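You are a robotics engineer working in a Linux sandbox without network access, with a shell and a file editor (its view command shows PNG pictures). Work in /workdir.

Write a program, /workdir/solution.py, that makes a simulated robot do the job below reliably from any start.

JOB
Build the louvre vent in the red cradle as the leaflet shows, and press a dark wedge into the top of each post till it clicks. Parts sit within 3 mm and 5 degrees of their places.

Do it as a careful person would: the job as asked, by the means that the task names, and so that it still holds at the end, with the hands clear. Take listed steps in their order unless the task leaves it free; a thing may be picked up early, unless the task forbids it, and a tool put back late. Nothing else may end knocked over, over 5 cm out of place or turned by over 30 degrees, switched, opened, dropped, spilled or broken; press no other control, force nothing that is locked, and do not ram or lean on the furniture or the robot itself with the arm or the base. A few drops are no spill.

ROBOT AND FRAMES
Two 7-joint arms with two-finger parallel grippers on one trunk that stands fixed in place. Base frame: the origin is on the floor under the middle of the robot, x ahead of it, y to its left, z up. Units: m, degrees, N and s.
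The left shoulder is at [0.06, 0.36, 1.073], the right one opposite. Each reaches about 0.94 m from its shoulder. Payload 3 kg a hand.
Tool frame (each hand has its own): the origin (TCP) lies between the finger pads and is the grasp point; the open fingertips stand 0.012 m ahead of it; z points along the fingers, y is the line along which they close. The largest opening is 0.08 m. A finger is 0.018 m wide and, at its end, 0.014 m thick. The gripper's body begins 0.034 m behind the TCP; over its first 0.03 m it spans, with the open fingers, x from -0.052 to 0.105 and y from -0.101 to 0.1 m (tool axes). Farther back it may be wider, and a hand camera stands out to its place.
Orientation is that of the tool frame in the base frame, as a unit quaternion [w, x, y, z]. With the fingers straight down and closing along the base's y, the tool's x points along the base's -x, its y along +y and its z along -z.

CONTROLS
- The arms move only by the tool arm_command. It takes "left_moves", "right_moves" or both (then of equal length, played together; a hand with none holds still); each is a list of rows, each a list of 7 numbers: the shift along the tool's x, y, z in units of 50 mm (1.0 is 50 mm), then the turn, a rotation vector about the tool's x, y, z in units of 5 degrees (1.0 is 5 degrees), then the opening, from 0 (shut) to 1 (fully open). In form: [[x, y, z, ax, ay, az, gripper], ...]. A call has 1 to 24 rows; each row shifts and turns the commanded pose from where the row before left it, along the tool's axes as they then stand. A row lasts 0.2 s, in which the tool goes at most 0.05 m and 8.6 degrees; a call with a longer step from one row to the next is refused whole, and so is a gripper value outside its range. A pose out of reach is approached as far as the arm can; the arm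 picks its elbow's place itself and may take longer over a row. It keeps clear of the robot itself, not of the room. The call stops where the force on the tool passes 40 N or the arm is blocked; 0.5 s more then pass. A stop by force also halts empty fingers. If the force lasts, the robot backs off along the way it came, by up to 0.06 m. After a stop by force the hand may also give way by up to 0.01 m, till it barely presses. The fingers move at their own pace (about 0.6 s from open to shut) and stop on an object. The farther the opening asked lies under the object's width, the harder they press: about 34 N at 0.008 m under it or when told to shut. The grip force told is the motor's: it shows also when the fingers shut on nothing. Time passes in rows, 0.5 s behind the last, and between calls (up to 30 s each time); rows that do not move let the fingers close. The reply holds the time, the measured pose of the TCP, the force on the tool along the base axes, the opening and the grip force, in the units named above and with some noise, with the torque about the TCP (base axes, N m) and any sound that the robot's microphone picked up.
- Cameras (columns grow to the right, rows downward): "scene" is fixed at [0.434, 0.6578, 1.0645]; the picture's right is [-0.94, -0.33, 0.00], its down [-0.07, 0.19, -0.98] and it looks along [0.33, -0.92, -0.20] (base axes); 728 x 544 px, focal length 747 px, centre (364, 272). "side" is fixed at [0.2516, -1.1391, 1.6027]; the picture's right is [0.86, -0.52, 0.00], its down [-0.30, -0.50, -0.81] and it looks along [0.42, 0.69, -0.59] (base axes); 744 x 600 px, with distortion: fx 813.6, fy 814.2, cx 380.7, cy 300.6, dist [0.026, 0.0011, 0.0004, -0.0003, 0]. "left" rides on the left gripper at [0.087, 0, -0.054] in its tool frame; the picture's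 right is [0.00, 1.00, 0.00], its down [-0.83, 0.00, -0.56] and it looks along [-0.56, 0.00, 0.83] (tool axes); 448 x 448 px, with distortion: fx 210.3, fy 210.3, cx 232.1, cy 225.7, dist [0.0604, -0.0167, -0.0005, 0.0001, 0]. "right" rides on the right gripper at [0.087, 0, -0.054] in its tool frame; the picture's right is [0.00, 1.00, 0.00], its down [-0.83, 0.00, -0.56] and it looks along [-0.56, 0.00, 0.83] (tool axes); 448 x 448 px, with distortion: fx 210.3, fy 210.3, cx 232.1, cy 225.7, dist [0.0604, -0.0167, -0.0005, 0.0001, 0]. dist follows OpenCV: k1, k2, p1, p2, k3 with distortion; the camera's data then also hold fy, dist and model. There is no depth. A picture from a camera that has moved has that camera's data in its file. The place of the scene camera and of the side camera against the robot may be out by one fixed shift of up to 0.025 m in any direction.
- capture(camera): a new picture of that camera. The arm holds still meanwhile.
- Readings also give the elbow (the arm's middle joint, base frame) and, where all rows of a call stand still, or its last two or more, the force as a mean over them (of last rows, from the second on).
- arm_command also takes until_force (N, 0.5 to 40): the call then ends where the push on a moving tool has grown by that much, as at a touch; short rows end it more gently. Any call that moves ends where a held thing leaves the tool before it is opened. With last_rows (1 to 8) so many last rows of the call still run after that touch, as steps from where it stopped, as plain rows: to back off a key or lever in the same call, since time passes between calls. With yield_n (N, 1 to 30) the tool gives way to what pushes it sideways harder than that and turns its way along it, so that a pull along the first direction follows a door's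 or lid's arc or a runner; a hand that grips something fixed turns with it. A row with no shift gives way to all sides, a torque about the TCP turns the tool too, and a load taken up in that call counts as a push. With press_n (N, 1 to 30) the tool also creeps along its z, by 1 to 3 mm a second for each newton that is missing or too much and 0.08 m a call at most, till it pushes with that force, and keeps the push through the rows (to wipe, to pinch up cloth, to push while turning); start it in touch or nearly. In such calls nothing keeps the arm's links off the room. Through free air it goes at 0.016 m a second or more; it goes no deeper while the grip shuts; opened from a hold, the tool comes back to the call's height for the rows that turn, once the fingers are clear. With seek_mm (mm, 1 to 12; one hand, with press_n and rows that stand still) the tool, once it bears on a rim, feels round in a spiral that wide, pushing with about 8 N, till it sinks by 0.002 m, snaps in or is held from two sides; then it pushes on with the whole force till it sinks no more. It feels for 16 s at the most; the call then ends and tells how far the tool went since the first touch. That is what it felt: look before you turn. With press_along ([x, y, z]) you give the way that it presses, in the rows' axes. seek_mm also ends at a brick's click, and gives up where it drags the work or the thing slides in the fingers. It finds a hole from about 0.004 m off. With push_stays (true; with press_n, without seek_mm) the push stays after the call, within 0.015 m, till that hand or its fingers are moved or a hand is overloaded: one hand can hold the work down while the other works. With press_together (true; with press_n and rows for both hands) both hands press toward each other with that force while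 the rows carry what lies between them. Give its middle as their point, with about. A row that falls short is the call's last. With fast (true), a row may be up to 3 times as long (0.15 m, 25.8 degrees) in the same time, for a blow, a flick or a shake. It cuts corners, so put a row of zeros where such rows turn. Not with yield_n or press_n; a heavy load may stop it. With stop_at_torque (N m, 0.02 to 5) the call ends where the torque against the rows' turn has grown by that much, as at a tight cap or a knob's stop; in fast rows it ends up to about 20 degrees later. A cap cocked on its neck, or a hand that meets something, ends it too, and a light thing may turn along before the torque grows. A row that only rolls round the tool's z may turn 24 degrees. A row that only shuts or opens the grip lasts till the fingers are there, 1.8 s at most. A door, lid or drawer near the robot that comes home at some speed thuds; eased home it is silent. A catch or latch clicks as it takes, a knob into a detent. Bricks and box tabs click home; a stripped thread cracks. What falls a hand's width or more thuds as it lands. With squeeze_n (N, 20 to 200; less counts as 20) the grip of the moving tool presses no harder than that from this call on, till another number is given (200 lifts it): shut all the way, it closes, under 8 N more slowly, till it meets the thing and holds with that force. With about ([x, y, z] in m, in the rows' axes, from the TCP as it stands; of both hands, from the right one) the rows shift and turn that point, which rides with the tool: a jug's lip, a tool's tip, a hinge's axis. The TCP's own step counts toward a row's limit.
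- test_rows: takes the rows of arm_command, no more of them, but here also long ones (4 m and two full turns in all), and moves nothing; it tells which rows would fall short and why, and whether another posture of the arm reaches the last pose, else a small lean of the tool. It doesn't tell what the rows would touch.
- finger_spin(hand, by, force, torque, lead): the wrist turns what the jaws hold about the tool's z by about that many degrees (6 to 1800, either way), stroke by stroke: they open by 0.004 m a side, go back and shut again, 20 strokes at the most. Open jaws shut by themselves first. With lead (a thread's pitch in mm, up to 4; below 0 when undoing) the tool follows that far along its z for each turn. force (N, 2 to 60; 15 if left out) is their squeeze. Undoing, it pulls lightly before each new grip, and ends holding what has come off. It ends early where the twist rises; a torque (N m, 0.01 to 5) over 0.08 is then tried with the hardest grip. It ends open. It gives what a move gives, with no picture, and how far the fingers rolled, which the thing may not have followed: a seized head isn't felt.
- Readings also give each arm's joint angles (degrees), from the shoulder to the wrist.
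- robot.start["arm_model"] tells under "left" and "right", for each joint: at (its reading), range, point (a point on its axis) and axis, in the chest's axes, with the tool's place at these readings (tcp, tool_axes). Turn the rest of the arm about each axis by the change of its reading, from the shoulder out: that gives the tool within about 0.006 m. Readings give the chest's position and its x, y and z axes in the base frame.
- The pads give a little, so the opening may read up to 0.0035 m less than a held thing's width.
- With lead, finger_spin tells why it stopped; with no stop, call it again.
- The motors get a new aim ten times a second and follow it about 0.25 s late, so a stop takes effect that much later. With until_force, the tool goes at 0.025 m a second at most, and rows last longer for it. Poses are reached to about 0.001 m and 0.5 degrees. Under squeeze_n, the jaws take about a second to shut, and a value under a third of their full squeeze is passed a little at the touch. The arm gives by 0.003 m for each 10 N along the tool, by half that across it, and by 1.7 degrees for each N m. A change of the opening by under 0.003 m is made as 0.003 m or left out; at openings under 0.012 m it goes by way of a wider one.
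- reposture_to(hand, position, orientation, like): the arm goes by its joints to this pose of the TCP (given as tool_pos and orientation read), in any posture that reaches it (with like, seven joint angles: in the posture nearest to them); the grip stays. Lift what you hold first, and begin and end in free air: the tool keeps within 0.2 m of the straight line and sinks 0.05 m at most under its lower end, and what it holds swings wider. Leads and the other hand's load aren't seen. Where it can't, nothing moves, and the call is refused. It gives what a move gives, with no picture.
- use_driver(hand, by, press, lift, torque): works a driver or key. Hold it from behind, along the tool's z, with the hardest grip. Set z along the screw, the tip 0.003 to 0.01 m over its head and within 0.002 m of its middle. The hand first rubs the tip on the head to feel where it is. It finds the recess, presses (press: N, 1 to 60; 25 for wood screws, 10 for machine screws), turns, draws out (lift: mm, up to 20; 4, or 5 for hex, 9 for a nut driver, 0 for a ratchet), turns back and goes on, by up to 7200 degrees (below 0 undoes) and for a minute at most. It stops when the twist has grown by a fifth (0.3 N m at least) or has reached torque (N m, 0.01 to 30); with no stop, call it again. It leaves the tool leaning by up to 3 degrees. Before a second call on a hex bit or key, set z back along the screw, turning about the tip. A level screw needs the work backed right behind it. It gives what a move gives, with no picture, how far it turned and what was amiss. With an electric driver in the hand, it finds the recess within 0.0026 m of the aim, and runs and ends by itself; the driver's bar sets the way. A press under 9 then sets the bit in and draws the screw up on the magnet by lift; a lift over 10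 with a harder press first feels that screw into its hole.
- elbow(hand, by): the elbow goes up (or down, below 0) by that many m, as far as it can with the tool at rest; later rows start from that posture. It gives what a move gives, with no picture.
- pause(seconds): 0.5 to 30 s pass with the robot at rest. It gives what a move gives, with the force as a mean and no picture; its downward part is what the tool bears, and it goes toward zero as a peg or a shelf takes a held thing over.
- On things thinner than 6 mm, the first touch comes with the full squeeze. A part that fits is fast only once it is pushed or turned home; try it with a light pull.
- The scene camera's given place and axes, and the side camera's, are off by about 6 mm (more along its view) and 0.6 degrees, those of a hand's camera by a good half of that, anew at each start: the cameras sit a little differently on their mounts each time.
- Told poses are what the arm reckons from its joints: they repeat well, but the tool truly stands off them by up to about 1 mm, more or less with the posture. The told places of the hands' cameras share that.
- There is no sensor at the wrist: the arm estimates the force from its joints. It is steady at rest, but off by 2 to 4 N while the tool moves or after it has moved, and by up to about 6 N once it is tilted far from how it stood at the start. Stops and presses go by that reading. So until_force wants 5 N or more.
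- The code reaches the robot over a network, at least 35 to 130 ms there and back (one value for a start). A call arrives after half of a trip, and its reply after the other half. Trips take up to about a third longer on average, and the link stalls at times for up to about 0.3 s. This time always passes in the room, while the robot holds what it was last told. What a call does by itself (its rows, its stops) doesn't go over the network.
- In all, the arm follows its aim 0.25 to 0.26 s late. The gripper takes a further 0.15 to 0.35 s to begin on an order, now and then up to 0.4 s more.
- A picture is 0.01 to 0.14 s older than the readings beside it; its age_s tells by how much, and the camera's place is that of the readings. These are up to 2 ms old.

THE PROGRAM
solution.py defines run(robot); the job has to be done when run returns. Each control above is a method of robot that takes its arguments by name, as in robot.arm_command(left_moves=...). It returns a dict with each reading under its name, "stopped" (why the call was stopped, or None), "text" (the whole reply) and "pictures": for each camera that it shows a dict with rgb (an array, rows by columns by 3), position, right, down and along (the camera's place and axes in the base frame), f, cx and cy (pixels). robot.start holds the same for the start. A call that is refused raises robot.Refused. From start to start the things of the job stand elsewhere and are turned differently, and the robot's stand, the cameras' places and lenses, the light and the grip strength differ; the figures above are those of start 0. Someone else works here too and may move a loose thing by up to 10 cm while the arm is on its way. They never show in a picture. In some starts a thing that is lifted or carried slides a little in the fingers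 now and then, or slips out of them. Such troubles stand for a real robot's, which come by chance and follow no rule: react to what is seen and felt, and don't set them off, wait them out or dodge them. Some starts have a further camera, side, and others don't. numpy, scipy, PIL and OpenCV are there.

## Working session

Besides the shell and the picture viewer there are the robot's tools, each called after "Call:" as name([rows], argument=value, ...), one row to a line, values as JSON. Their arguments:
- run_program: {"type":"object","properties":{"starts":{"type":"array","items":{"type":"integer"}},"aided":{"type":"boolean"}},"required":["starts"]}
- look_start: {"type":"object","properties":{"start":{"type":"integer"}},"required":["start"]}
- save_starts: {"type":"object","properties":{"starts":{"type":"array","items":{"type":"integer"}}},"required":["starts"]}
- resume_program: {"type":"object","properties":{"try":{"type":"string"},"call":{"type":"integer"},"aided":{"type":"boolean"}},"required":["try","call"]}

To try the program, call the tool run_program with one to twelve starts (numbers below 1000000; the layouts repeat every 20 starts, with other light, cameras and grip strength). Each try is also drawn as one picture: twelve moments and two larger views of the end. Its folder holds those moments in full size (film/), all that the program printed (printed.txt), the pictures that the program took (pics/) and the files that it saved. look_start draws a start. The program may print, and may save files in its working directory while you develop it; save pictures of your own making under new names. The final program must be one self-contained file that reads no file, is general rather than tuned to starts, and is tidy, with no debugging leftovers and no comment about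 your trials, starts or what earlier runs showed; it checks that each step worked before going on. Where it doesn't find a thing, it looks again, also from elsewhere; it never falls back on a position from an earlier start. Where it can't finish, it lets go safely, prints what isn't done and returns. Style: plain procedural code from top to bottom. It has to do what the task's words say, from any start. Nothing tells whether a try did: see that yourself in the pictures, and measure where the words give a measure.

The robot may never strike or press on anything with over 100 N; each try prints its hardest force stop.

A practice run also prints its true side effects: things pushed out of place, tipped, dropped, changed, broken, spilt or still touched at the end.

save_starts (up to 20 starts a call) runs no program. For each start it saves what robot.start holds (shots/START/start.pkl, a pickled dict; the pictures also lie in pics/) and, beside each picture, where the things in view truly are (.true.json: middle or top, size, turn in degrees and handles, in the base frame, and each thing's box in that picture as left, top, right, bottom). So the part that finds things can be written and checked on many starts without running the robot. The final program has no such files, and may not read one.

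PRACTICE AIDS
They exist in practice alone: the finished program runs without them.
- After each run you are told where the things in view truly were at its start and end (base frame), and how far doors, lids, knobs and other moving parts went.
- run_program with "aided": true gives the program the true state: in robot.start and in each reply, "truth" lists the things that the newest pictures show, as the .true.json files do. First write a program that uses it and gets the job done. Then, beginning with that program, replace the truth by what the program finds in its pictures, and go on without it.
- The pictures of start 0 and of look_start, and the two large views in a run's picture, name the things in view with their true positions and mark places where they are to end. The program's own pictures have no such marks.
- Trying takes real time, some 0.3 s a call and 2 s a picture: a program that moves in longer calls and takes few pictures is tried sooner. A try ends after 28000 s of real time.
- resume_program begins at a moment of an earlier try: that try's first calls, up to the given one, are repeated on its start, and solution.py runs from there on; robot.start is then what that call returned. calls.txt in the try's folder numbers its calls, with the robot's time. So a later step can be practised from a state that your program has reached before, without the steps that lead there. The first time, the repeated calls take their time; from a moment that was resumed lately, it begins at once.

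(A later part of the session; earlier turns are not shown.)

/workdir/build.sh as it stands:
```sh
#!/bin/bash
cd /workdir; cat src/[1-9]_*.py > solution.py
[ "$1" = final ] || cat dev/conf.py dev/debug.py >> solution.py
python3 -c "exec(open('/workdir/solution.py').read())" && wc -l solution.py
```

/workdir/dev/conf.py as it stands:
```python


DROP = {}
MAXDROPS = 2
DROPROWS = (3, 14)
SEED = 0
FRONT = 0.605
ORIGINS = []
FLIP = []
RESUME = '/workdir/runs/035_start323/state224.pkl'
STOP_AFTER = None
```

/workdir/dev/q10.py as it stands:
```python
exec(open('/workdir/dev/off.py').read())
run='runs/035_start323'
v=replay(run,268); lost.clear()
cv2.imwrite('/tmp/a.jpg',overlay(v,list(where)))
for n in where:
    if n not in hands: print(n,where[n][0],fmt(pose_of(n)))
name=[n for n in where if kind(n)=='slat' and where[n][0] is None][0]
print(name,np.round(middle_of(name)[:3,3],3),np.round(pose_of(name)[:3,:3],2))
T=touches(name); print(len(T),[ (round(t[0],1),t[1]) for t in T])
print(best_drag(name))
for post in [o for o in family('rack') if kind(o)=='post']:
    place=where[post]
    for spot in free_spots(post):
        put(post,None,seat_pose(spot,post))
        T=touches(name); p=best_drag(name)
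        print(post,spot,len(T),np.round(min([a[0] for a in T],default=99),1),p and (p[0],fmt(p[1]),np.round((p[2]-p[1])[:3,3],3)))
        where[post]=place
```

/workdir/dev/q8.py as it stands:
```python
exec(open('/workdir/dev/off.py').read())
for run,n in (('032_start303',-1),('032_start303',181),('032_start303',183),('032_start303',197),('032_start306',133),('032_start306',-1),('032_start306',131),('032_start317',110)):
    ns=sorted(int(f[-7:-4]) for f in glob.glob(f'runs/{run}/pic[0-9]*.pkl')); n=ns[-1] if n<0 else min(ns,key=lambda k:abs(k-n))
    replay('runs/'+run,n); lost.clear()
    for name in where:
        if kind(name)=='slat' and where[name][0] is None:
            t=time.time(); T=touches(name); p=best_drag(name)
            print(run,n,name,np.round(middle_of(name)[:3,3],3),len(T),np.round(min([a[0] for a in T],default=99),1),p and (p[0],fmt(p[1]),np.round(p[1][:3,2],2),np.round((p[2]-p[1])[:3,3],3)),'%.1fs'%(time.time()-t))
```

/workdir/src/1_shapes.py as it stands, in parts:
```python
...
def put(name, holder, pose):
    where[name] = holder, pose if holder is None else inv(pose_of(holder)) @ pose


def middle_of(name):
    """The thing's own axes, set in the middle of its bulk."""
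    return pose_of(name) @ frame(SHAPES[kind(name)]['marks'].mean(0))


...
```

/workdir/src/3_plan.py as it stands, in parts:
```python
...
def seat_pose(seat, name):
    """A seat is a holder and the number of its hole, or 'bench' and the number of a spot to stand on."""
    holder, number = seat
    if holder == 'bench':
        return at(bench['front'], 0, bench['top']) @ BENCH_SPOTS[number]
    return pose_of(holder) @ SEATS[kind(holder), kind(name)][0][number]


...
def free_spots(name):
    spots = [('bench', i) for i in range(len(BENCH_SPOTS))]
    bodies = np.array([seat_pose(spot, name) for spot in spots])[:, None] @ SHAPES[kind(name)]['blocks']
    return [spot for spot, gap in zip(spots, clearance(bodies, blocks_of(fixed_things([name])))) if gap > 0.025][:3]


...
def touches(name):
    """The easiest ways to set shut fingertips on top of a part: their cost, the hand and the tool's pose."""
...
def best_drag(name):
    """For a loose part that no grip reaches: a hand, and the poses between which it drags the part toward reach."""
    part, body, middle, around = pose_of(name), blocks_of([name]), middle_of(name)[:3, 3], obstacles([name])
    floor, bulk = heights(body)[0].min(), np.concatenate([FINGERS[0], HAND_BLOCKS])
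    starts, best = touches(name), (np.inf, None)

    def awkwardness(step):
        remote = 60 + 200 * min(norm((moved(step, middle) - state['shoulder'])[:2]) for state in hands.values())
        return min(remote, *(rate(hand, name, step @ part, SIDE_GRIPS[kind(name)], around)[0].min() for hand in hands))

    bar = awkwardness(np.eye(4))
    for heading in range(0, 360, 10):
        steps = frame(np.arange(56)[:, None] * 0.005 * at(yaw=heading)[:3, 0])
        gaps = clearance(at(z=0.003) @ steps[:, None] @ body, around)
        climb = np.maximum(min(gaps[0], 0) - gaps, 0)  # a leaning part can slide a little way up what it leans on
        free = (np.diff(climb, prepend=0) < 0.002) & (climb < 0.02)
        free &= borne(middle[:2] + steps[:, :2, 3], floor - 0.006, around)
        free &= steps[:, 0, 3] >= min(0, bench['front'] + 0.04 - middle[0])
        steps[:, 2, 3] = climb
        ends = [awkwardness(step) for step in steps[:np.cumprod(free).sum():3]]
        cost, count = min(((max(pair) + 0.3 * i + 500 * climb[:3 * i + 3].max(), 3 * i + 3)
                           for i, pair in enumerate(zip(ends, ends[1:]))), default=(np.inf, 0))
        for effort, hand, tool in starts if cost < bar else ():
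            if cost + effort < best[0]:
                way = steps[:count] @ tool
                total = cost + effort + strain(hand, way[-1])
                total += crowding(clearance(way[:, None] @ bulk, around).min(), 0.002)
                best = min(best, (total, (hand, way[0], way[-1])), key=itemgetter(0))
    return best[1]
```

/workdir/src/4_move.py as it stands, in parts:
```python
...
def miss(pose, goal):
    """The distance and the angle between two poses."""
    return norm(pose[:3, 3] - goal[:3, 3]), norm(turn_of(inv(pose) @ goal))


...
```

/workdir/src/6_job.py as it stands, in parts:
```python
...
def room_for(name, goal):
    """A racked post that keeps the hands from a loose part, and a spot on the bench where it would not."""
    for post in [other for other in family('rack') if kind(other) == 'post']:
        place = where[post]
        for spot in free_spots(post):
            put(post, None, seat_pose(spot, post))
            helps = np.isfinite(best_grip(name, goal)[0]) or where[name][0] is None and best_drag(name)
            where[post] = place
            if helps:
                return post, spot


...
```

```bash
cd /workdir && sed -n '30,76p' runs/036_start323/log.txt | cut -c1-330; ls runs/036_start323/v0[0-4]*
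```

```text
    follow 16 left err [ 0.6 -0.1  3.2] [0.4 0.  0.3] F [-0.9  1.2  5.4] o 0.0437 
   look 17 left t=548 faint 18
     fit post 2      0.80 (e0.81 c0.61 L674) d [-0.2  0.   0.4] mm [ 0. -0.  0.] deg
    fingers left 0.066 -> 0.0655 0.1 [0.  0.4 1.1]
    follow 19 left err [ 0.2  0.  -2.6] [ 0.  -0.1 -0. ] F [0.4 0.7 0.7] o 0.0655 
   look 20 left t=551 faint 20
     fit post 2      0.72 (e0.73 c0.93 L591) d [0.6 0.6 0.4] mm [ 0.1 -0.1 -0.1] deg
SLIDE 20 slat 2 right [0.7462 -0.0274 0.7591|90.0 -155.9 -0.0] [0.6381 0.0119 0.7686|90.0 -155.9 -0.0]
    follow 21 left err [ 1.5  1.4 -0.4] [-0.2  0.1 -0.1] F [0.9 1.5 1.1] o 0.0655 
    travel 21 left [0.47 0.45 1.08] q [8.3, -23.6, -19.4, 140.5, -8.4, 62.3, -5.7] est [  0.397  61.821 -12.814]
    travel 22 right [ 0.746 -0.027  0.775] q [31.8, 62.5, -9.4, 64.9, 10.4, 53.5, -38.8] est [  0.68   52.902 -34.422]
    follow 23 right err [-0.8 -0.8  9.5] [-0.1  0.1  0.1] F [-1.1  0.5  4.8] o 0.0 TOUCH
    follow 24 right err [ 63.8 -22.4   0. ] [-0.  -0.2  0. ] F [-3.4  1.9  7.7] o 0.0098 stopped in row 10 (right hand): the force on the tool passed its limit at 40 N (the readings are from after the stop); the commanded pose is now the m
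FIND 25 slat 2
    travel 26 right [ 0.672 -0.009  0.958] q [46.4, 35.8, -21.0, 86.3, 14.1, 60.4, 22.3] est [ 0.625 59.415 30.043]
   look 27 right t=568 faint 24
     fit cradle      0.85 (e0.86 c0.68 L2060) d [ 0.4 -1.5 -0.1] mm [-0.   0.   0.1] deg
     fit rack        0.84 (e0.85 c0.88 L1295) d [-2.   1.7  0.5] mm [ 0.  0. -0.] deg
     discover slat 2 right 0.88 [0.8134 -0.0438 0.7420|61.4 -80.2 -80.3]
     locate slat 2 0.88 None
    travel 28 right [ 0.47 -0.45  1.08] q [29.2, -28.7, -38.0, 140.0, -19.1, 64.5, 3.0] est [  0.396  61.674 -12.705]
    travel 29 left [0.72  0.1   0.958] q [24.0, 34.9, -3.1, 85.2, 2.0, 60.1, -4.5] est [ 0.629 60.112 -3.384]
   look 30 left t=579 faint 18
     fit cradle      0.86 (e0.87 c0.64 L1819) d [-0.7  1.5 -0.2] mm [-0.1  0.1 -0. ] deg
     fit rack        0.90 (e0.90 c0.84 L1481) d [1.5 0.1 0.4] mm [ 0.  -0.   0.1] deg
     fit slat 2      0.83 (e0.86 c0.90 L214) d [ 0.7 -1.8  0. ] mm [ 0.1  0.1 -0. ] deg
     confirm 0.94 [0.8133 -0.0441 0.7437|61.4 -80.2 -80.4]
SLIDE 30 slat 2 right [0.7390 -0.0240 0.7589|90.0 -155.9 -0.0] [0.6450 0.0102 0.7680|90.0 -155.9 -0.0]
    travel 31 left [0.47 0.45 1.08] q [8.3, -24.2, -19.4, 141.0, -8.7, 62.0, -5.4] est [  0.394  61.44  -12.651]
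    travel 32 right [ 0.739 -0.024  0.774] q [38.1, 63.0, -18.0, 66.2, 20.2, 53.6, -42.7] est [  0.676  51.909 -33.974]
    follow 33 right err [ 0.6 -1.2  9.7] [-0.2 -0.3  0.1] F [ 0.1 -0.5  3.8] o 0.0 TOUCH
    follow 34 right err [20.4 -6.8 -0.2] [0.2 0.1 0.2] F [-0.4  0.9  4.4] o 0.0 stopped in row 15 (right hand): the force on the tool passed its limit at 40 N (the readings are from after the stop); the commanded pose is now the m
FIND 35 slat 2
    travel 36 right [ 0.679 -0.01   0.958] q [54.3, 39.6, -32.6, 84.2, 22.7, 62.7, 17.5] est [ 0.629 59.868 29.652]
   look 37 right t=596 faint 24
     fit cradle      0.85 (e0.86 c0.69 L2142) d [ 0.9 -1.6 -0.2] mm [-0.  0.  0.] deg
     fit rack        0.86 (e0.87 c0.83 L1339) d [-6.5 -1.3  0.4] mm [ 0.   0.1 -2. ] deg
     discover slat 2 right 0.92 [0.7610 -0.0272 0.7422|60.9 -81.0 -81.0]
     locate slat 2 0.92 None
    follow 38 right err [1.3 0.8 1.5] [ 0.1 -0.1  0.2] F [0.8 0.3 0.5] o 0.0801 
    travel 38 right [ 0.47 -0.45  1.08] q [40.4, -34.0, -47.1, 139.4, -26.2, 67.5, 9.1] est [  0.396  61.839 -12.574]
    travel 40 left [0.668 0.118 0.958] q [24.4, 25.0, -3.0, 101.1, 1.6, 54.1, -4.3] est [ 0.574 54.102 -3.319]
   look 41 left t=608 faint 21
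     fit cradle      0.81 (e0.84 c0.57 L1427) d [-1.1  1.4 -0.2] mm [-0.1  0.1  0.1] deg
     fit rack        0.88 (e0.88 c0.75 L1214) d [1.5 0.2 0.4] mm [0.1 0.  0. ] deg
     fit slat 2      0.82 (e0.85 c0.84 L233) d [ 0.6 -2.   0. ] mm [0.1 0.  0.1] deg
     confirm 0.94 [0.7607 -0.0274 0.7440|60.8 -80.8 -81.1]
runs/036_start323/v002.jpg
runs/036_start323/v005.jpg
runs/036_start323/v007.jpg
runs/036_start323/v013.jpg
runs/036_start323/v015.jpg
runs/036_start323/v017.jpg
runs/036_start323/v020.jpg
runs/036_start323/v027.jpg
runs/036_start323/v030.jpg
runs/036_start323/v037.jpg
runs/036_start323/v041.jpg
runs/036_start323/v043.jpg
runs/036_start323/v045.jpg
```

```bash
cd /workdir && python3 - <<'EOF'
p='src/3_plan.py'; s=open(p).read()
s=s.replace("""    starts, best = touches(name), (np.inf, None)
""","""    starts, leaning, best = touches(name), abs(part[2, :3]).max() < 0.995, (np.inf, None)
""")
s=s.replace("""(climb < 0.02)
""","""(climb < (0.02 if leaning else 0.001))
""")
s=s.replace("for heading in range(0, 360, 10):","for heading in range(0, 360, 5):")
open(p,'w').write(s)
EOF
python3 dev/q10.py | tail -4; python3 dev/q8.py
```

```text
None
post 2 ('bench', 1) 21 1.5 ('right', '[0.7463 -0.0269 0.7571|0.0 180.0 0.0]', array([-0.04,  0.  ,  0.  ]))
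post 2 ('bench', 3) 22 1.4 ('right', '[0.7675 -0.0328 0.7571|90.0 -155.9 -0.0]', array([-0.11,  0.03,  0.  ]))
post 2 ('bench', 22) 20 1.8 ('left', '[0.7251 -0.0210 0.7571|155.9 90.0 0.0]', array([-0.11,  0.03,  0.  ]))
032_start303 245 slat 4 [0.87 0.2  0.75] 20 1.0 ('left', '[0.8725 0.2021 0.7726|-157.4 -42.2 -51.2]', array([ 0.51,  0.29, -0.81]), array([-0.2 ,  0.17,  0.  ])) 2.1s
032_start303 181 slat 4 [0.86 0.21 0.76] 19 0.8 ('left', '[0.8678 0.2142 0.7813|-166.5 -44.6 -29.4]', array([ 0.3 ,  0.17, -0.94]), array([-0.02,  0.07,  0.01])) 1.4s
032_start303 183 slat 4 [0.86 0.21 0.76] 19 0.8 ('left', '[0.8678 0.2142 0.7813|-166.5 -44.6 -29.4]', array([ 0.3 ,  0.17, -0.94]), array([-0.02,  0.07,  0.01])) 1.5s
032_start303 197 slat 4 [0.86 0.21 0.76] 19 0.8 ('left', '[0.8679 0.2089 0.7809|41.5 155.1 -7.3]', array([ 0.3 , -0.17, -0.94]), array([-0.01,  0.09,  0.01])) 1.5s
032_start306 133 slat 3 [0.8  0.07 0.75] 11 2.0 ('left', '[0.7787 0.0671 0.7608|127.3 127.3 0.0]', array([ 0.,  0., -1.]), array([-0.04,  0.01,  0.  ])) 1.9s
032_start306 133 slat 5 [0.87 0.06 0.74] 0 99 None 0.5s
032_start306 216 slat 5 [0.87 0.06 0.74] 0 99 None 1.7s
032_start306 131 slat 3 [0.8  0.07 0.75] 11 1.7 ('left', '[0.7554 0.0697 0.7617|127.3 127.3 0.0]', array([ 0.,  0., -1.]), array([0.03, 0.  , 0.  ])) 1.7s
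032_start306 131 slat 5 [0.87 0.06 0.74] 0 99 None 0.4s
032_start317 110 slat 1 [ 0.65 -0.06  0.75] 40 0.7 ('left', '[0.6470 -0.0636 0.7640|0.0 180.0 0.0]', array([ 0.,  0., -1.]), array([-0.02,  0.01,  0.  ])) 4.4s
032_start317 110 slat 5 [ 0.65 -0.07  0.74] 0 99 None 4.6s
```

```bash
cd /workdir && sed -i "s/^STOP_AFTER = None/STOP_AFTER = 'slat'/" dev/conf.py && ./build.sh && awk 'length>120' src/*
```

```text
1756 solution.py
```

Call:
resume_program(try="035_start323", call=226)

```text
start 323: the program ran to its end; ended at 941 s after 166 calls; force stops 1, the hardest at 40 N; side effects: none; picture: runs/037_start323/film.png
truly, at the start (base frame, m): red vent cradle middle [0.789, -0.163, 0.755], turned -28.0 degrees; dark bottom rail middle [0.813, -0.499, 0.762], turned -8.0 degrees; light top rail middle [0.802, -0.582, 0.759], turned -8.0 degrees; pale slat middle [0.81, 0.213, 0.804], turned -45.0 degrees; pale slat middle [0.81, 0.169, 0.804], turned -45.0 degrees; pale slat middle [0.81, 0.125, 0.804], turned -45.0 degrees; pale slat middle [0.81, 0.081, 0.804], turned -45.0 degrees; pale slat middle [0.81, 0.037, 0.804], turned -45.0 degrees; tenoned post middle [0.826, 0.329, 0.762], turned -92.0 degrees; tenoned post middle [0.73, 0.035, 0.812], turned -90.0 degrees; dark wedge middle [0.73, 0.15, 0.773], turned -90.0 degrees; dark wedge middle [0.73, 0.1, 0.773], turned -90.0 degrees; slat rack middle [0.77, 0.125, 0.754], turned -90.0 degrees
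truly, at the end (base frame, m): red vent cradle middle [0.789, -0.164, 0.755], turned -28.0 degrees; dark bottom rail middle [0.788, -0.164, 0.773], turned -28.0 degrees; light top rail middle [0.802, -0.582, 0.759], turned -8.0 degrees; pale slat middle [0.849, -0.196, 0.825], turned -163.0 degrees; pale slat middle [0.728, -0.132, 0.825], turned 17.0 degrees; pale slat middle [0.788, -0.164, 0.825], turned -163.0 degrees; pale slat middle [0.759, -0.148, 0.825], turned 17.0 degrees; pale slat middle [0.819, -0.18, 0.825], turned -163.0 degrees; tenoned post middle [0.826, 0.329, 0.762], turned -92.0 degrees; tenoned post middle [0.654, 0.05, 0.801], turned 0.0 degrees; dark wedge middle [0.729, 0.15, 0.773], turned -90.0 degrees; dark wedge middle [0.729, 0.1, 0.773], turned -90.0 degrees
truly, parts that move: brown spares carton left bottom flap turns from 90 (shut) to 0 (open) degrees: 0 at the start, 0 to 0 on the way, 0 at the end; brown spares carton front bottom flap turns from 90 (shut) to 0 (open) degrees: 0 at the start, 0 to 0 on the way, 0 at the end
The vent is built.
```

```bash
cd /workdir && grep -n "PICK\|INSERT\|SLIDE\|>>>\|HEARD\|force\|SETDOWN\|confirm" runs/037_start323/log.txt | cut -c1-200
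```

```text
16:     confirm 0.93 [0.8202 -0.0481 0.7433|61.1 -80.4 -80.8]
17:PICK 5 t=526 post 2 left w44 lean 0 x0 z94 [0.7302 0.0342 0.7515|0.1 -0.1 -89.7]
25:INSERT 11 t=542 post 2 ('bench', 1)
37:SLIDE 20 slat 2 right [0.7460 -0.0274 0.7586|0.0 180.0 0.0] [0.7062 -0.0239 0.7586|0.0 180.0 0.0]
57:     confirm 0.94 [0.8087 -0.0465 0.7432|62.0 -78.8 -82.6]
58:SLIDE 30 slat 2 right [0.7557 -0.0318 0.7594|173.9 -46.6 0.0] [0.7307 -0.0318 0.7594|173.9 -46.6 0.0]
77:     confirm 0.92 [0.8028 -0.0463 0.7440|60.5 -80.4 -80.1]
78:SLIDE 41 slat 2 right [0.7285 -0.0215 0.7618|-116.4 -116.4 -20.5] [0.7985 -0.0215 0.7618|-116.4 -116.4 -20.5]
98:     confirm 0.95 [0.8184 -0.0461 0.7433|61.2 -80.3 -80.8]
99:SLIDE 51 slat 2 right [0.7442 -0.0254 0.7586|0.0 180.0 0.0] [0.7043 -0.0220 0.7586|0.0 180.0 0.0]
119:     confirm 0.94 [0.8048 -0.0460 0.7438|60.0 -80.2 -81.0]
120:SLIDE 61 slat 2 right [0.7308 -0.0206 0.7625|-116.4 -116.4 -20.5] [0.7997 -0.0327 0.7625|-116.4 -116.4 -20.5]
124:    follow 64 right err [ 0.6 -0.4  8.4] [ 0.4 -0.   0. ] F [-1.3  0.4  2.9] o 0.0 stopped in row 7 (right hand): the force on the tool passed its limit at 40 N (the readings are from after the st
138:     confirm 0.95 [0.8202 -0.0481 0.7435|60.9 -80.2 -81.2]
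139:SLIDE 71 slat 2 right [0.7461 -0.0271 0.7592|0.0 180.0 0.0] [0.7062 -0.0237 0.7592|0.0 180.0 0.0]
158:     confirm 0.94 [0.8082 -0.0471 0.7432|60.2 -80.3 -80.8]
159:SLIDE 81 slat 2 right [0.7553 -0.0321 0.7589|173.9 -46.6 0.0] [0.7304 -0.0299 0.7589|173.9 -46.6 0.0]
181:     confirm 0.95 [0.6847 -0.0158 0.7436|76.2 57.6 57.6]
182:SLIDE 91 slat 2 right [0.7376 -0.0307 0.7584|0.0 180.0 0.0] [0.7130 -0.0263 0.7584|0.0 180.0 0.0]
202:     confirm 0.90 [0.6762 -0.0140 0.7432|76.3 57.4 57.4]
203:SLIDE 101 slat 2 left [0.7290 -0.0291 0.7581|127.3 127.3 0.0] [0.7044 -0.0248 0.7581|127.3 127.3 0.0]
225:     confirm 0.91 [0.7647 -0.0407 0.7435|60.9 -80.6 -80.9]
226:SLIDE 112 slat 2 left [0.7329 -0.0317 0.7586|127.3 127.3 0.0] [0.6967 -0.0148 0.7586|127.3 127.3 0.0]
246:     confirm 0.93 [0.7359 -0.0274 0.7441|60.9 -80.7 -81.1]
247:SLIDE 122 slat 2 left [0.7253 -0.0244 0.7591|127.3 127.3 0.0] [0.7004 -0.0222 0.7591|127.3 127.3 0.0]
268:     confirm 0.95 [0.7155 -0.0253 0.7438|60.9 -80.7 -80.9]
269:PICK 133 t=873 slat 2 right w40 lean -120 x0 z-1 [0.6097 0.0048 0.7441|76.2 57.6 57.3]
285:PICK 146 t=898 slat 2 left w40 lean -20 x0 z104 [0.6306 0.0005 1.0576|-0.7 0.5 165.1]
292:INSERT 153 t=911 slat 2 ('bottom rail', 4)
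314:>>> The vent is built.
```

```bash
cd /workdir && python3 - <<'EOF'
p='src/6_job.py'; s=open(p).read()
s=s.replace("""        for spot in free_spots(post):
            put(post""","""        for spot in sorted(free_spots(post), key=lambda spot: -miss(seat_pose(spot, post), middle_of(name))[0]):
            put(post""")
open(p,'w').write(s)
EOF
./build.sh && awk 'length>120' src/*
```

```text
1756 solution.py
```

Call:
resume_program(try="035_start323", call=226)

```text
start 323: the program ran to its end; ended at 807 s after 125 calls; force stops 0; side effects: none; picture: runs/038_start323/film.png
truly, at the start (base frame, m): red vent cradle middle [0.789, -0.163, 0.755], turned -28.0 degrees; dark bottom rail middle [0.813, -0.499, 0.762], turned -8.0 degrees; light top rail middle [0.802, -0.582, 0.759], turned -8.0 degrees; pale slat middle [0.81, 0.213, 0.804], turned -45.0 degrees; pale slat middle [0.81, 0.169, 0.804], turned -45.0 degrees; pale slat middle [0.81, 0.125, 0.804], turned -45.0 degrees; pale slat middle [0.81, 0.081, 0.804], turned -45.0 degrees; pale slat middle [0.81, 0.037, 0.804], turned -45.0 degrees; tenoned post middle [0.826, 0.329, 0.762], turned -92.0 degrees; tenoned post middle [0.73, 0.035, 0.812], turned -90.0 degrees; dark wedge middle [0.73, 0.15, 0.773], turned -90.0 degrees; dark wedge middle [0.73, 0.1, 0.773], turned -90.0 degrees; slat rack middle [0.77, 0.125, 0.754], turned -90.0 degrees
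truly, at the end (base frame, m): red vent cradle middle [0.789, -0.164, 0.755], turned -28.0 degrees; dark bottom rail middle [0.788, -0.164, 0.773], turned -28.0 degrees; light top rail middle [0.802, -0.582, 0.759], turned -8.0 degrees; pale slat middle [0.849, -0.196, 0.825], turned -163.0 degrees; pale slat middle [0.728, -0.132, 0.825], turned -163.0 degrees; pale slat middle [0.788, -0.164, 0.825], turned -163.0 degrees; pale slat middle [0.758, -0.148, 0.825], turned 17.0 degrees; pale slat middle [0.818, -0.18, 0.825], turned -163.0 degrees; tenoned post middle [0.826, 0.329, 0.762], turned -92.0 degrees; tenoned post middle [0.654, 0.102, 0.801], turned 0.0 degrees; dark wedge middle [0.729, 0.152, 0.773], turned -90.0 degrees; dark wedge middle [0.729, 0.102, 0.773], turned -90.0 degrees
truly, parts that move: brown spares carton left bottom flap turns from 90 (shut) to 0 (open) degrees: 0 at the start, 0 to 0 on the way, 0 at the end; brown spares carton front bottom flap turns from 90 (shut) to 0 (open) degrees: 0 at the start, 0 to 0 on the way, 0 at the end
the fingers did not get hold of the slat
The vent is built.
```

```bash
cd /workdir && grep -n "PICK\|INSERT\|SLIDE\|>>>\|HEARD\|force\|SETDOWN\|confirm" runs/038_start323/log.txt | cut -c1-200
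```

```text
15:     confirm 0.91 [0.8197 -0.0480 0.7439|61.0 -80.3 -80.7]
16:PICK 5 t=525 post 2 left w44 lean 0 x0 z94 [0.7299 0.0334 0.7513|0.1 -0.1 -89.7]
24:INSERT 11 t=539 post 2 ('bench', 3)
36:SLIDE 20 slat 2 right [0.7667 -0.0333 0.7592|90.0 -155.9 -0.0] [0.6557 -0.0035 0.7592|90.0 -155.9 -0.0]
54:     confirm 0.93 [0.7711 -0.0355 0.7435|60.7 -80.8 -81.3]
55:SLIDE 31 slat 2 right [0.7183 -0.0201 0.7588|90.0 -155.9 -0.0] [0.6507 -0.0019 0.7588|90.0 -155.9 -0.0]
76:     confirm 0.94 [0.7560 -0.0312 0.7437|61.6 -80.2 -82.5]
77:SLIDE 42 slat 2 right [0.7032 -0.0157 0.7592|90.0 -155.9 -0.0] [0.6501 -0.0015 0.7592|90.0 -155.9 -0.0]
97:     confirm 0.95 [0.7459 -0.0279 0.7438|62.3 -80.2 -82.6]
98:SLIDE 52 slat 2 right [0.6931 -0.0125 0.7590|90.0 -155.9 -0.0] [0.6533 -0.0090 0.7590|90.0 -155.9 -0.0]
119:     confirm 0.95 [0.7325 -0.0266 0.7436|60.8 -80.9 -81.4]
120:SLIDE 62 slat 2 right [0.6797 -0.0112 0.7588|90.0 -155.9 -0.0] [0.6548 -0.0090 0.7588|90.0 -155.9 -0.0]
140:     confirm 0.94 [0.6184 0.0049 0.7437|76.3 57.2 57.4]
141:PICK 73 t=696 slat 2 right w40 lean 135 x0 z-8 [0.6184 0.0049 0.7437|76.3 57.2 57.4]
153:>>> the fingers did not get hold of the slat
168:     confirm 0.91 [0.7234 -0.0255 0.7444|60.9 -81.0 -81.0]
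169:PICK 92 t=733 slat 2 left w40 lean -75 x0 z49 [0.6178 0.0051 0.7444|76.2 57.2 57.3]
182:PICK 104 t=752 slat 2 right w40 lean 0 x0 z104 [0.6298 -0.0006 0.9978|-0.7 0.3 14.5]
189:INSERT 111 t=765 slat 2 ('bottom rail', 4)
211:>>> The vent is built.
```

```bash
cd /workdir && cat > dev/conf.py <<'EOF'


DROP = {}
MAXDROPS = 2
DROPROWS = (3, 14)
SEED = 0
FRONT = 0.605
ORIGINS = []
FLIP = []
RESUME = None
STOP_AFTER = None
EOF
cp -r src bak/src_038 && cat build.sh && ./build.sh final && awk 'length>120' solution.py && grep -n -i "open(\|pickle\|truth\|debug\|imwrite\|start [0-9]\|trial" solution.py; python3 -c "import ast;ast.parse(open('solution.py').read())" && cat src/2_vision.py
```

```text
#!/bin/bash
cd /workdir; cat src/[1-9]_*.py > solution.py
[ "$1" = final ] || cat dev/conf.py dev/debug.py >> solution.py
python3 -c "exec(open('/workdir/solution.py').read())" && wc -l solution.py
1629 solution.py


# ---------------------------------------------------------------- fitting shapes to pictures

DIRECTIONS = 12
GAMMA = 2.2
dice = np.random.default_rng(0)


def develop(picture, hand):
    """Undistort a picture and map, for each edge direction, the distance to the nearest such edge."""
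    lens = np.array([[picture['f'], 0, picture['cx'] - 0.5],
                     [0, picture.get('fy', picture['f']), picture['cy'] - 0.5], [0, 0, 1]])
    size = picture['rgb'].shape[1::-1]
    maps = cv2.initUndistortRectifyMap(lens, np.array(picture.get('dist', [0.0] * 5)), None, lens, size, cv2.CV_32FC1)
    rgb = cv2.remap(picture['rgb'].astype(np.float32), *maps, cv2.INTER_CUBIC, borderMode=cv2.BORDER_REPLICATE)
    valid = (maps[0] > 3) & (maps[0] < size[0] - 4) & (maps[1] > 3) & (maps[1] < size[1] - 4)
    rgb = np.maximum(rgb, 0)
    tone = 130 * np.log(cv2.GaussianBlur(rgb, (0, 0), 0.7) + 40)
    dx, dy = cv2.Sobel(tone, cv2.CV_32F, 1, 0), cv2.Sobel(tone, cv2.CV_32F, 0, 1)
    strength = np.sqrt((dx * dx + dy * dy).mean(2))
    angle = 0.5 * np.arctan2(2 * (dx * dy).sum(2), (dx * dx - dy * dy).sum(2))
    faint = max(12.0, 2.4 * float(np.median(strength)))
    ridges = cv2.Canny(np.int16(strength * np.cos(angle)), np.int16(strength * np.sin(angle)),
                       0.8 * faint, 1.2 * faint, L2gradient=True) > 0
    distance = np.full((DIRECTIONS, size[1], size[0]), 99, np.float32)
    for k in range(DIRECTIONS):
        alike = ridges & valid & (np.cos(2 * angle - 2 * np.pi * k / DIRECTIONS) > 0.8)
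        distance[k][valid] = cv2.distanceTransform(np.uint8(~alike), cv2.DIST_L2, 3)[valid]
    level = np.log(cv2.GaussianBlur(rgb, (0, 0), 1.0) + 4)
    tint = np.dstack([level[..., 0] - level[..., 1], level[..., 2] - level[..., 1], level.mean(2)])
    camera = frame(picture['position'])
    camera[:3, :3] = Rotation.from_matrix(np.c_[picture['right'], picture['down'], picture['along']]).as_matrix()
    camera = camera @ hands[hand]['mount']
    hands[hand]['eye'] = inv(pose_of(hand)) @ camera
    return {'hand': hand, 'camera': camera, 'lens': lens, 'valid': valid, 'faint': faint, 'distance': distance,
            'light': cv2.GaussianBlur(rgb ** GAMMA, (0, 0), 0.6), 'tint': tint - hands[hand]['green'],
            'screens': np.concatenate([hand_blocks(h)[:8 if h == hand else None] for h in hands])}


def pixels(view, points, poses=np.eye(4)):
    """Columns and rows of points, for one or many poses of them."""
    matrix = view['lens'] @ (inv(view['camera']) @ poses)[..., :3, :]
    spot = matrix @ np.c_[points, np.ones(len(points))].T
    return spot[..., :2, :] / np.maximum(spot[..., 2:, :], 0.002)


def cells(view, spot):
    rows, columns = view['valid'].shape
    return (np.clip(spot[..., 1, :] + 0.5, 0, rows - 1).astype(int),
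            np.clip(spot[..., 0, :] + 0.5, 0, columns - 1).astype(int))


def rays_through(view, rows, columns):
    return np.c_[columns, rows, np.ones(len(rows))] @ (view['camera'][:3, :3] @ inv(view['lens'])).T


def in_sight(view, points, screens):
    seen = view['valid'][cells(view, pixels(view, points))]
    seen[seen] = ~hidden(view['camera'][:3, 3], points[seen], screens)
    return seen


def model_of(names):
    """The shapes of these things as one, in the base frame, with all that can hide it."""
    parts = [(pose_of(name), SHAPES[kind(name)]) for name in names]
    return {'marks': np.concatenate([moved(pose, s['marks']) for pose, s in parts]),
            'runs': np.concatenate([s['runs'] @ pose[:3, :3].T for pose, s in parts]),
            'spots': np.concatenate([moved(pose, s['spots']) for pose, s in parts]),
            'tints': np.concatenate([s['tints'] for _, s in parts]),
            'blocks': blocks_of(names), 'others': blocks_of(known(names))}


def screens_for(view, model, shift):
    return np.concatenate([shift @ model['blocks'], model['others'], view['screens']])


def outline(view, model, shift):
    """The visible marks of the shifted model, their normals in the picture and their lengths in pixels."""
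    marks, runs = moved(shift, model['marks']), model['runs'] @ shift[:3, :3].T
    seen = in_sight(view, marks, screens_for(view, model, shift))
    along = (pixels(view, marks[seen] + runs[seen]) - pixels(view, marks[seen])).T
    return marks[seen], unit(along[:, ::-1] * (1, -1)), np.minimum(norm(along, axis=1), 4)


def direction_of(normals):
    return np.round(np.arctan2(normals[..., 1], normals[..., 0]) * DIRECTIONS / np.pi).astype(int) % DIRECTIONS


def likeness(tint, colour):
    """From 0 to 1, how much tints look like the colour (or colours) with this number."""
    middle, spread = np.array(list(COLOURS.values()))[colour].swapaxes(0, -2)
    return np.exp(-0.5 * (((tint - middle) / spread) ** 2).sum(-1) / 2)


def edge_support(view, model, shift):
    """The share of the visible edges that the picture bears out; their length in pixels, and that across the rest."""
    marks, normals, lengths = outline(view, model, shift)
    backed = lengths * (view['distance'][(direction_of(normals), *cells(view, pixels(view, marks)))] < 1.2)
    return backed.sum() / (lengths.sum() + 10), lengths.sum(), np.linalg.eigvalsh(normals.T * backed @ normals)[0]


def colour_support(view, model, shift):
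    spots = moved(shift, model['spots'])
    seen = in_sight(view, spots, screens_for(view, model, shift))
    alike = likeness(view['tint'][cells(view, pixels(view, spots[seen]))], model['tints'][seen])
    return ((alike > 0.3).sum() + 0.5) / (len(alike) + 1)


def shifts(pivot, spread, steps):
    """Motions about the pivot; a step of 1 is the spread along or about that axis of the pivot."""
    amounts = steps * spread
    return pivot @ frame(amounts[..., :3], amounts[..., 3:]) @ inv(pivot)


def slopes(view, marks, normals, pivot, spread):
    """How far each mark moves across its edge, in pixels, for a step of 1 in each of the six ways."""
    change = pixels(view, marks, shifts(pivot, spread, np.eye(6) * 0.01)) - pixels(view, marks)
    return (change * normals.T).sum(1).T * 100


def search(view, model, pivot, spread):
    """Coarse to fine random search, along many lines at once, for the steps that fit the edges best."""
    steps = dice.normal(size=(3000, 1, 6)) * dice.uniform(0.5, 1.3, (3000, 1, 1))
    best, reach = np.zeros(6), None
    while reach is None or reach > 0.7:
        shift = shifts(pivot, spread, best)
        marks, normals, lengths = outline(view, model, shift)
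        if lengths.sum() < 10:
            break
        some = np.searchsorted(np.cumsum(lengths), (np.arange(160) + 0.5) * lengths.sum() / 160)
        marks, normals = moved(inv(shift), marks[some]), normals[some]
        slope = slopes(view, marks, normals, pivot, spread)
        stiffness = slope.T @ slope / len(slope)
        if reach is None:
            reach = 1.2
            while np.linalg.det(np.eye(6) + stiffness / reach ** 2) > 60 ** 2:
                reach *= 1.2
        steps[-1, 0] = 0
        spots = pixels(view, marks, shifts(pivot, spread, steps.reshape(-1, 6)))
        off = view['distance'][(direction_of(normals), *cells(view, spots))]
        score = (1 / (1 + (off / reach) ** 2)).mean(1).reshape(len(steps), -1) - 0.003 * (steps ** 2).sum(2)
        lines = np.argsort(-score.max(1))[:min(128, max(8, len(steps) // 2))]
        good = steps[lines, score.argmax(1)[lines]]
        best, reach = good[0], reach * 0.65
        jitter = dice.normal(size=(len(good), 1600 // len(good), 6))
        jitter[:, -1] = 0
        steps = good[:, None] + jitter @ np.linalg.cholesky(inv(4 * np.eye(6) + stiffness / reach ** 2)).T
    return best


def polish(view, model, pivot, spread, steps):
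    """Robust least squares on the edges found within a few pixels, to a fraction of a pixel."""
    for reach in (3.0, 2.0, 1.5):
        marks, normals, lengths = outline(view, model, shifts(pivot, spread, steps))
        if lengths.sum() < 10:
            break
        across = np.arange(-reach - 1, reach + 1.1, 0.5)
        line = pixels(view, marks).T[:, None] + across[:, None] * normals[:, None]
        profile = np.mean([cv2.remap(view['light'], np.float32(line + k * normals[:, None, ::-1] * (1, -1)), None,
                                     cv2.INTER_CUBIC, borderMode=cv2.BORDER_REPLICATE) for k in (-1, 0, 1)], 0)
        grey = (np.maximum(profile, 1) ** (1 / GAMMA)).mean(1, keepdims=True)
        rise = (profile[:, 2:] - profile[:, :-2]) / grey ** (GAMMA - 1) / (grey + 40)
        rise = norm(rise, axis=2) * 273 / view['faint']
        before, peak, after = rise[:, :-2], rise[:, 1:-1], rise[:, 2:]
        appeal = np.sqrt(peak) * (peak >= before) * (peak > after) * np.exp(-0.5 * (across[2:-2] / reach) ** 2)
        i = np.arange(len(marks)), appeal.argmax(1)
        off = across[2:-2][i[1]] + 0.25 * (before - after)[i] / np.minimum((before - 2 * peak + after)[i], -1e-6)
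        trust = lengths / (4 + lengths.sum() / 100) * np.clip(peak[i] / 2 - 0.3, 0, 1) * (appeal[i] > 0)
        slope, change = slopes(view, marks, normals, pivot, spread), np.zeros(6)
        for _ in range(6):
            weight = trust / (1 + ((slope @ change - off) / (0.45 * reach)) ** 2) ** 2
            change = np.linalg.solve(slope.T * weight @ slope + np.eye(6), slope.T * weight @ off - steps)
        steps = steps + change
    return steps


def fit(view, model, pivot, spread):
    """The motion that lays the model on the picture."""
    spread = np.array(spread, float)
    return shifts(pivot, spread, polish(view, model, pivot, spread, search(view, model, pivot, spread)))


def calibrate(view):
    """Correct the camera's place on the hand by the open fingers, and learn how it shows the bench's green."""
    hand, tool, nothing = view['hand'], pose_of(view['hand']), np.zeros((0, 4, 4))
    marks, runs = marks_of(np.concatenate([PAD_EDGES, PAD_EDGES * (1, -1, 1)]))
    pads = {'marks': moved(tool, marks), 'runs': runs @ tool[:3, :3].T, 'blocks': nothing, 'others': nothing}
    bare = dict(view, screens=nothing)
    fits = [fit(bare, pads, view['camera'], (0.003, 0.003, 0.005, 0.2, 0.2, 0.3)) for _ in range(3)]
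    share, shift = max(((edge_support(bare, pads, shift)[0], shift) for shift in fits), key=itemgetter(0))
    if share < 0.7:
        return False
    tints = view['tint'][view['valid']]
    redness = np.maximum(tints[:, 0], tints[:, 1] - 0.1)
    green = np.median(tints[redness < np.percentile(redness, 20)], axis=0)
    hands[hand]['mount'] = hands[hand]['mount'] @ inv(view['camera']) @ inv(shift) @ view['camera']
    hands[hand]['green'] = hands[hand]['green'] + green
    view['camera'], view['tint'] = inv(shift) @ view['camera'], view['tint'] - green
    return True


def front_edge(view):
    """How far ahead the bench's green begins."""
    x, y = np.meshgrid(np.arange(0.45, 0.7, 0.005), view['camera'][1, 3] + np.linspace(-0.15, 0.15, 30))
    tint = view['tint'][cells(view, pixels(view, np.c_[x.ravel(), y.ravel(), [bench['top']] * x.size]))]
    green = (abs(tint[:, :2]) < 0.08).all(1).reshape(x.shape).mean(0) > 0.3
    return x[0, green].min(initial=0.7)


def on_bench(points):
    return (abs(points[..., 0] - 0.79) < 0.35) & (abs(points[..., 1]) < 0.74)


def novelty(view, name):
    """For each pixel 1, or less where it shows a known thing that can be taken for this one."""
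    doubles = known([*family(name), 'cradle', 'rack'])
    (rows, columns), eye = np.indices(view['valid'].shape)[:, 2::4, 2::4], view['camera'][:3, 3]
    covered = hidden(eye, eye + 2 * rays_through(view, rows.ravel(), columns.ravel()), blocks_of(doubles))
    return cv2.resize(np.where(covered, 0.3, 1).reshape(rows.shape), view['valid'].shape[::-1])


def guesses(view, alike, name, rest, centre, radius, angle):
    """A few scored poses of a thing that rests in this way, from where its colours show and from its upper edges."""
    where[name] = None, frame(turn=rest)
    where[name] = None, at(z=bench['top'] - heights(blocks_of([name]))[0].min()) @ pose_of(name)
    model, eye = model_of(family(name)), view['camera'][:3, 3]

    def uppermost(points, count):
        covered = hidden(ZENITH, points - (0, 0, 0.002), model['blocks'] @ np.diag([1.05, 1.05, 1.05, 1]))
        return dice.choice(np.nonzero(covered & ~hidden(ZENITH, points, model['blocks']))[0], count)

    some, few = uppermost(model['spots'], 50), uppermost(model['marks'], 70)
    spots, tints, marks, runs = model['spots'][some], model['tints'][some], model['marks'][few], model['runs'][few]
    colour = (np.bincount(tints, minlength=len(COLOURS)) ** 2 / (alike.sum((1, 2)) + 1000)).argmax()
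    seeds = dice.choice(alike[0].size, 200000, p=unit(alike[colour].ravel() + 1e-9) ** 2)
    rays = rays_through(view, *np.unravel_index(seeds, alike[0].shape))
    anchors = spots[dice.choice(np.nonzero(tints == colour)[0], len(seeds))]
    levels = dice.choice([0] if name in FIXTURES else LEVELS, (len(seeds), 1))
    points = eye + rays * (anchors[:, 2:] + levels - eye[2]) / np.minimum(rays[:, 2:], -1e-3)
    keep = np.nonzero(on_bench(points) & (norm(points[:, :2] - centre[:2, 3], axis=1) < radius + 0.15))[0][:40000]
    keep = keep[borne(points[keep, :2], bench['top'] + levels[keep, 0] - 0.004, obstacles(family(name)))][:16000]
    keep = keep[~hidden(eye, points[keep], np.concatenate([model['others'], view['screens']]))]
    if len(keep) < 10:
        return []
    poses = frame(points[keep], dice.uniform(-angle, angle, (len(keep), 1)) * (0, 0, 1)) @ frame(-anchors[keep])
    size = norm(marks[:, :2], axis=1).max()
    for reach in (4.0, 2.5, 1.5):
        spot = pixels(view, marks, poses)
        along = pixels(view, marks + runs, poses) - spot
        normals = np.stack([along[:, 1], -along[:, 0]], -1)
        off = view['distance'][(direction_of(normals), *cells(view, spot))]
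        match = np.log(0.1 + alike[(tints, *cells(view, pixels(view, spots, poses)))]).mean(1)
        score = (1 / (1 + (off / reach) ** 2)).mean(1) * np.exp(match)
        score *= norm((poses @ pose_of(name) - centre)[:, :2, 3], axis=1) < radius
        good, order, ends = [], np.argsort(-score), poses[:, :2] @ [[0, size], [0, 0], [0, 0], [1, 1]]
        while len(order) and len(good) < reach ** 2 * 4:
            good.append(order[0])
            order = order[norm(ends[order] - ends[order[0]], axis=1).sum(1) > 0.3 * size]
        nudge = dice.normal(size=(60, 3)) * reach * 0.0012
        nudge[0] = 0
        best = poses[good]
        poses = (best[:, None] @ frame(nudge * (1, 1, 0), nudge * (0, 0, 60 / size))).reshape(-1, 4, 4)
    return [(worth * 0.9 ** i, best[i] @ pose_of(name)) for i, worth in enumerate(score[good]) if worth > 0]


def shown(name):
    """The things whose edges tell where this one is: what stands on the bench is known by its load too."""
    return family(name) if where[name][0] is None else [name]


def merit(view, name):
    """How well the picture bears out a thing: near 1 is sure, under 0.5 is doubtful."""
    model = model_of(shown(name))
    share, length, _ = edge_support(view, model, np.eye(4))
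    return share * min(1, 0.4 + colour_support(view, model, np.eye(4))) * length / (length + 10)


def sight(view, name):
    """The share of a thing that lies in the picture and is not hidden by other things."""
    model = model_of(shown(name))
    return in_sight(view, model['marks'], np.concatenate([model['others'], view['screens']])).mean()


def line_of_sight(view, name):
    middle = middle_of(name)[:3, 3]
    return aimed(middle, middle - view['camera'][:3, 3])


def settle(view, name, pivot, spread):
    """Fit a thing to the picture, but not a small part into what it rests on; tell the merit of the fit."""
    put(name, where[name][0], fit(view, model_of(shown(name)), pivot, spread) @ pose_of(name))
    if where[name][0] is None and kind(name) in RESTS:
        nearer = frame(np.arange(13)[:, None] * -0.001 * line_of_sight(view, name)[:3, 2])
        free = clearance(nearer[:, None] @ blocks_of([name]), obstacles(family(name))) > -0.0007
        where[name] = None, nearer[free.argmax()] @ pose_of(name)
    return merit(view, name)


def best_fit(view, name, pivots, spreads):
    """Fit with each of the spreads, about one pivot or one for each; a later one has to fit clearly better."""
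    start, best = where[name], (-1, None)
    for rank, (pivot, spread) in enumerate(zip(np.broadcast_to(pivots, (len(spreads), 4, 4)), spreads)):
        where[name] = start
        if best[0] + 0.05 * rank < 1:
            worth = settle(view, name, pivot, spread)
            if worth > best[0] + 0.05 * rank:
                best = worth, where[name]
    where[name] = best[1]
    return best[0]


def fit_loose(view, name, sighting):
    """Fit a small loose part: as level and as high as it is thought to lie, then freely along a line of sight."""
    pivots = [at(*middle_of(name)[:3, 3])] + [line_of_sight(sighting, name)] * 2
    return best_fit(view, name, pivots, [(0.004, 0.004, 0.0007, 0.7, 0.7, 4), (0.004, 0.004, 0.01, 5, 5, 4),
                                         (0.006, 0.006, 0.03, 15, 15, 6)])


def discover(view, name, near=None):
    """The best fit of a loose thing, anywhere or near (a pose, a radius, an angle): its merit and its pose."""
    start, best, novel = where[name], (0, pose_of(name)), novelty(view, name)
    alike = np.array([likeness(view['tint'], colour) * view['valid'] * novel for colour in range(len(COLOURS))])
    centre, radius, angle = near or (at(x=0.8), 0.9, 180)
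    rests = RESTS.get(kind(name), RAIL_RESTS if name in end_for_end else [(0, 0, 0)])
    rests = [turn_of(centre)] if angle < 180 else rests
    poses = [guess for rest in rests for guess in guesses(view, alike, name, rest, centre, radius, angle)]
    poses = [pose for _, pose in sorted(poses, key=lambda guess: -guess[0])[:8 + len(rests)]]
    while poses:
        where[name] = None, poses.pop(0)
        if name in FIXTURES:
            worth = best_fit(view, name, middle_of(name), [(0.005, 0.005, bench['doubt'], 0.3, 0.3, 2),
                                                           (0.015, 0.015, bench['doubt'], 0.3, 0.3, 6)])
        elif kind(name) in RESTS:
            worth = fit_loose(view, name, view)
        else:
            worth = best_fit(view, name, line_of_sight(view, name), [(0.004, 0.004, 0.012, 5, 5, 4),
                                                                     (0.005, 0.005, 0.03, 15, 15, 6)])
            worth *= 0.85 if pose_of(name)[2, 2] < -0.5 else 1  # a plain underside fits too easily
        model = model_of(shown(name))
        worth *= min(1, edge_support(view, model, np.eye(4))[2] / 6)
        worth *= 0.75 + 0.25 * novel[cells(view, pixels(view, model['spots']))].mean()
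        gap = clearance(blocks_of([name])[None], obstacles([*family(name), 'leaflet']))[0]
        taken = any(norm((middle_of(other) - middle_of(name))[:3, 3]) < 0.015
                    for other in known([name]) if kind(other) == kind(name))
        if worth > best[0] and on_bench(middle_of(name)[:3, 3]) and gap > -0.008 and not taken:
            if 'rail' in name and worth > max(best[0] + 0.05, 0.4):
                poses += [pose_of(name) @ at(x) for x in (-PITCH, PITCH)]
            best = worth, pose_of(name)
    where[name] = start
    return best
```

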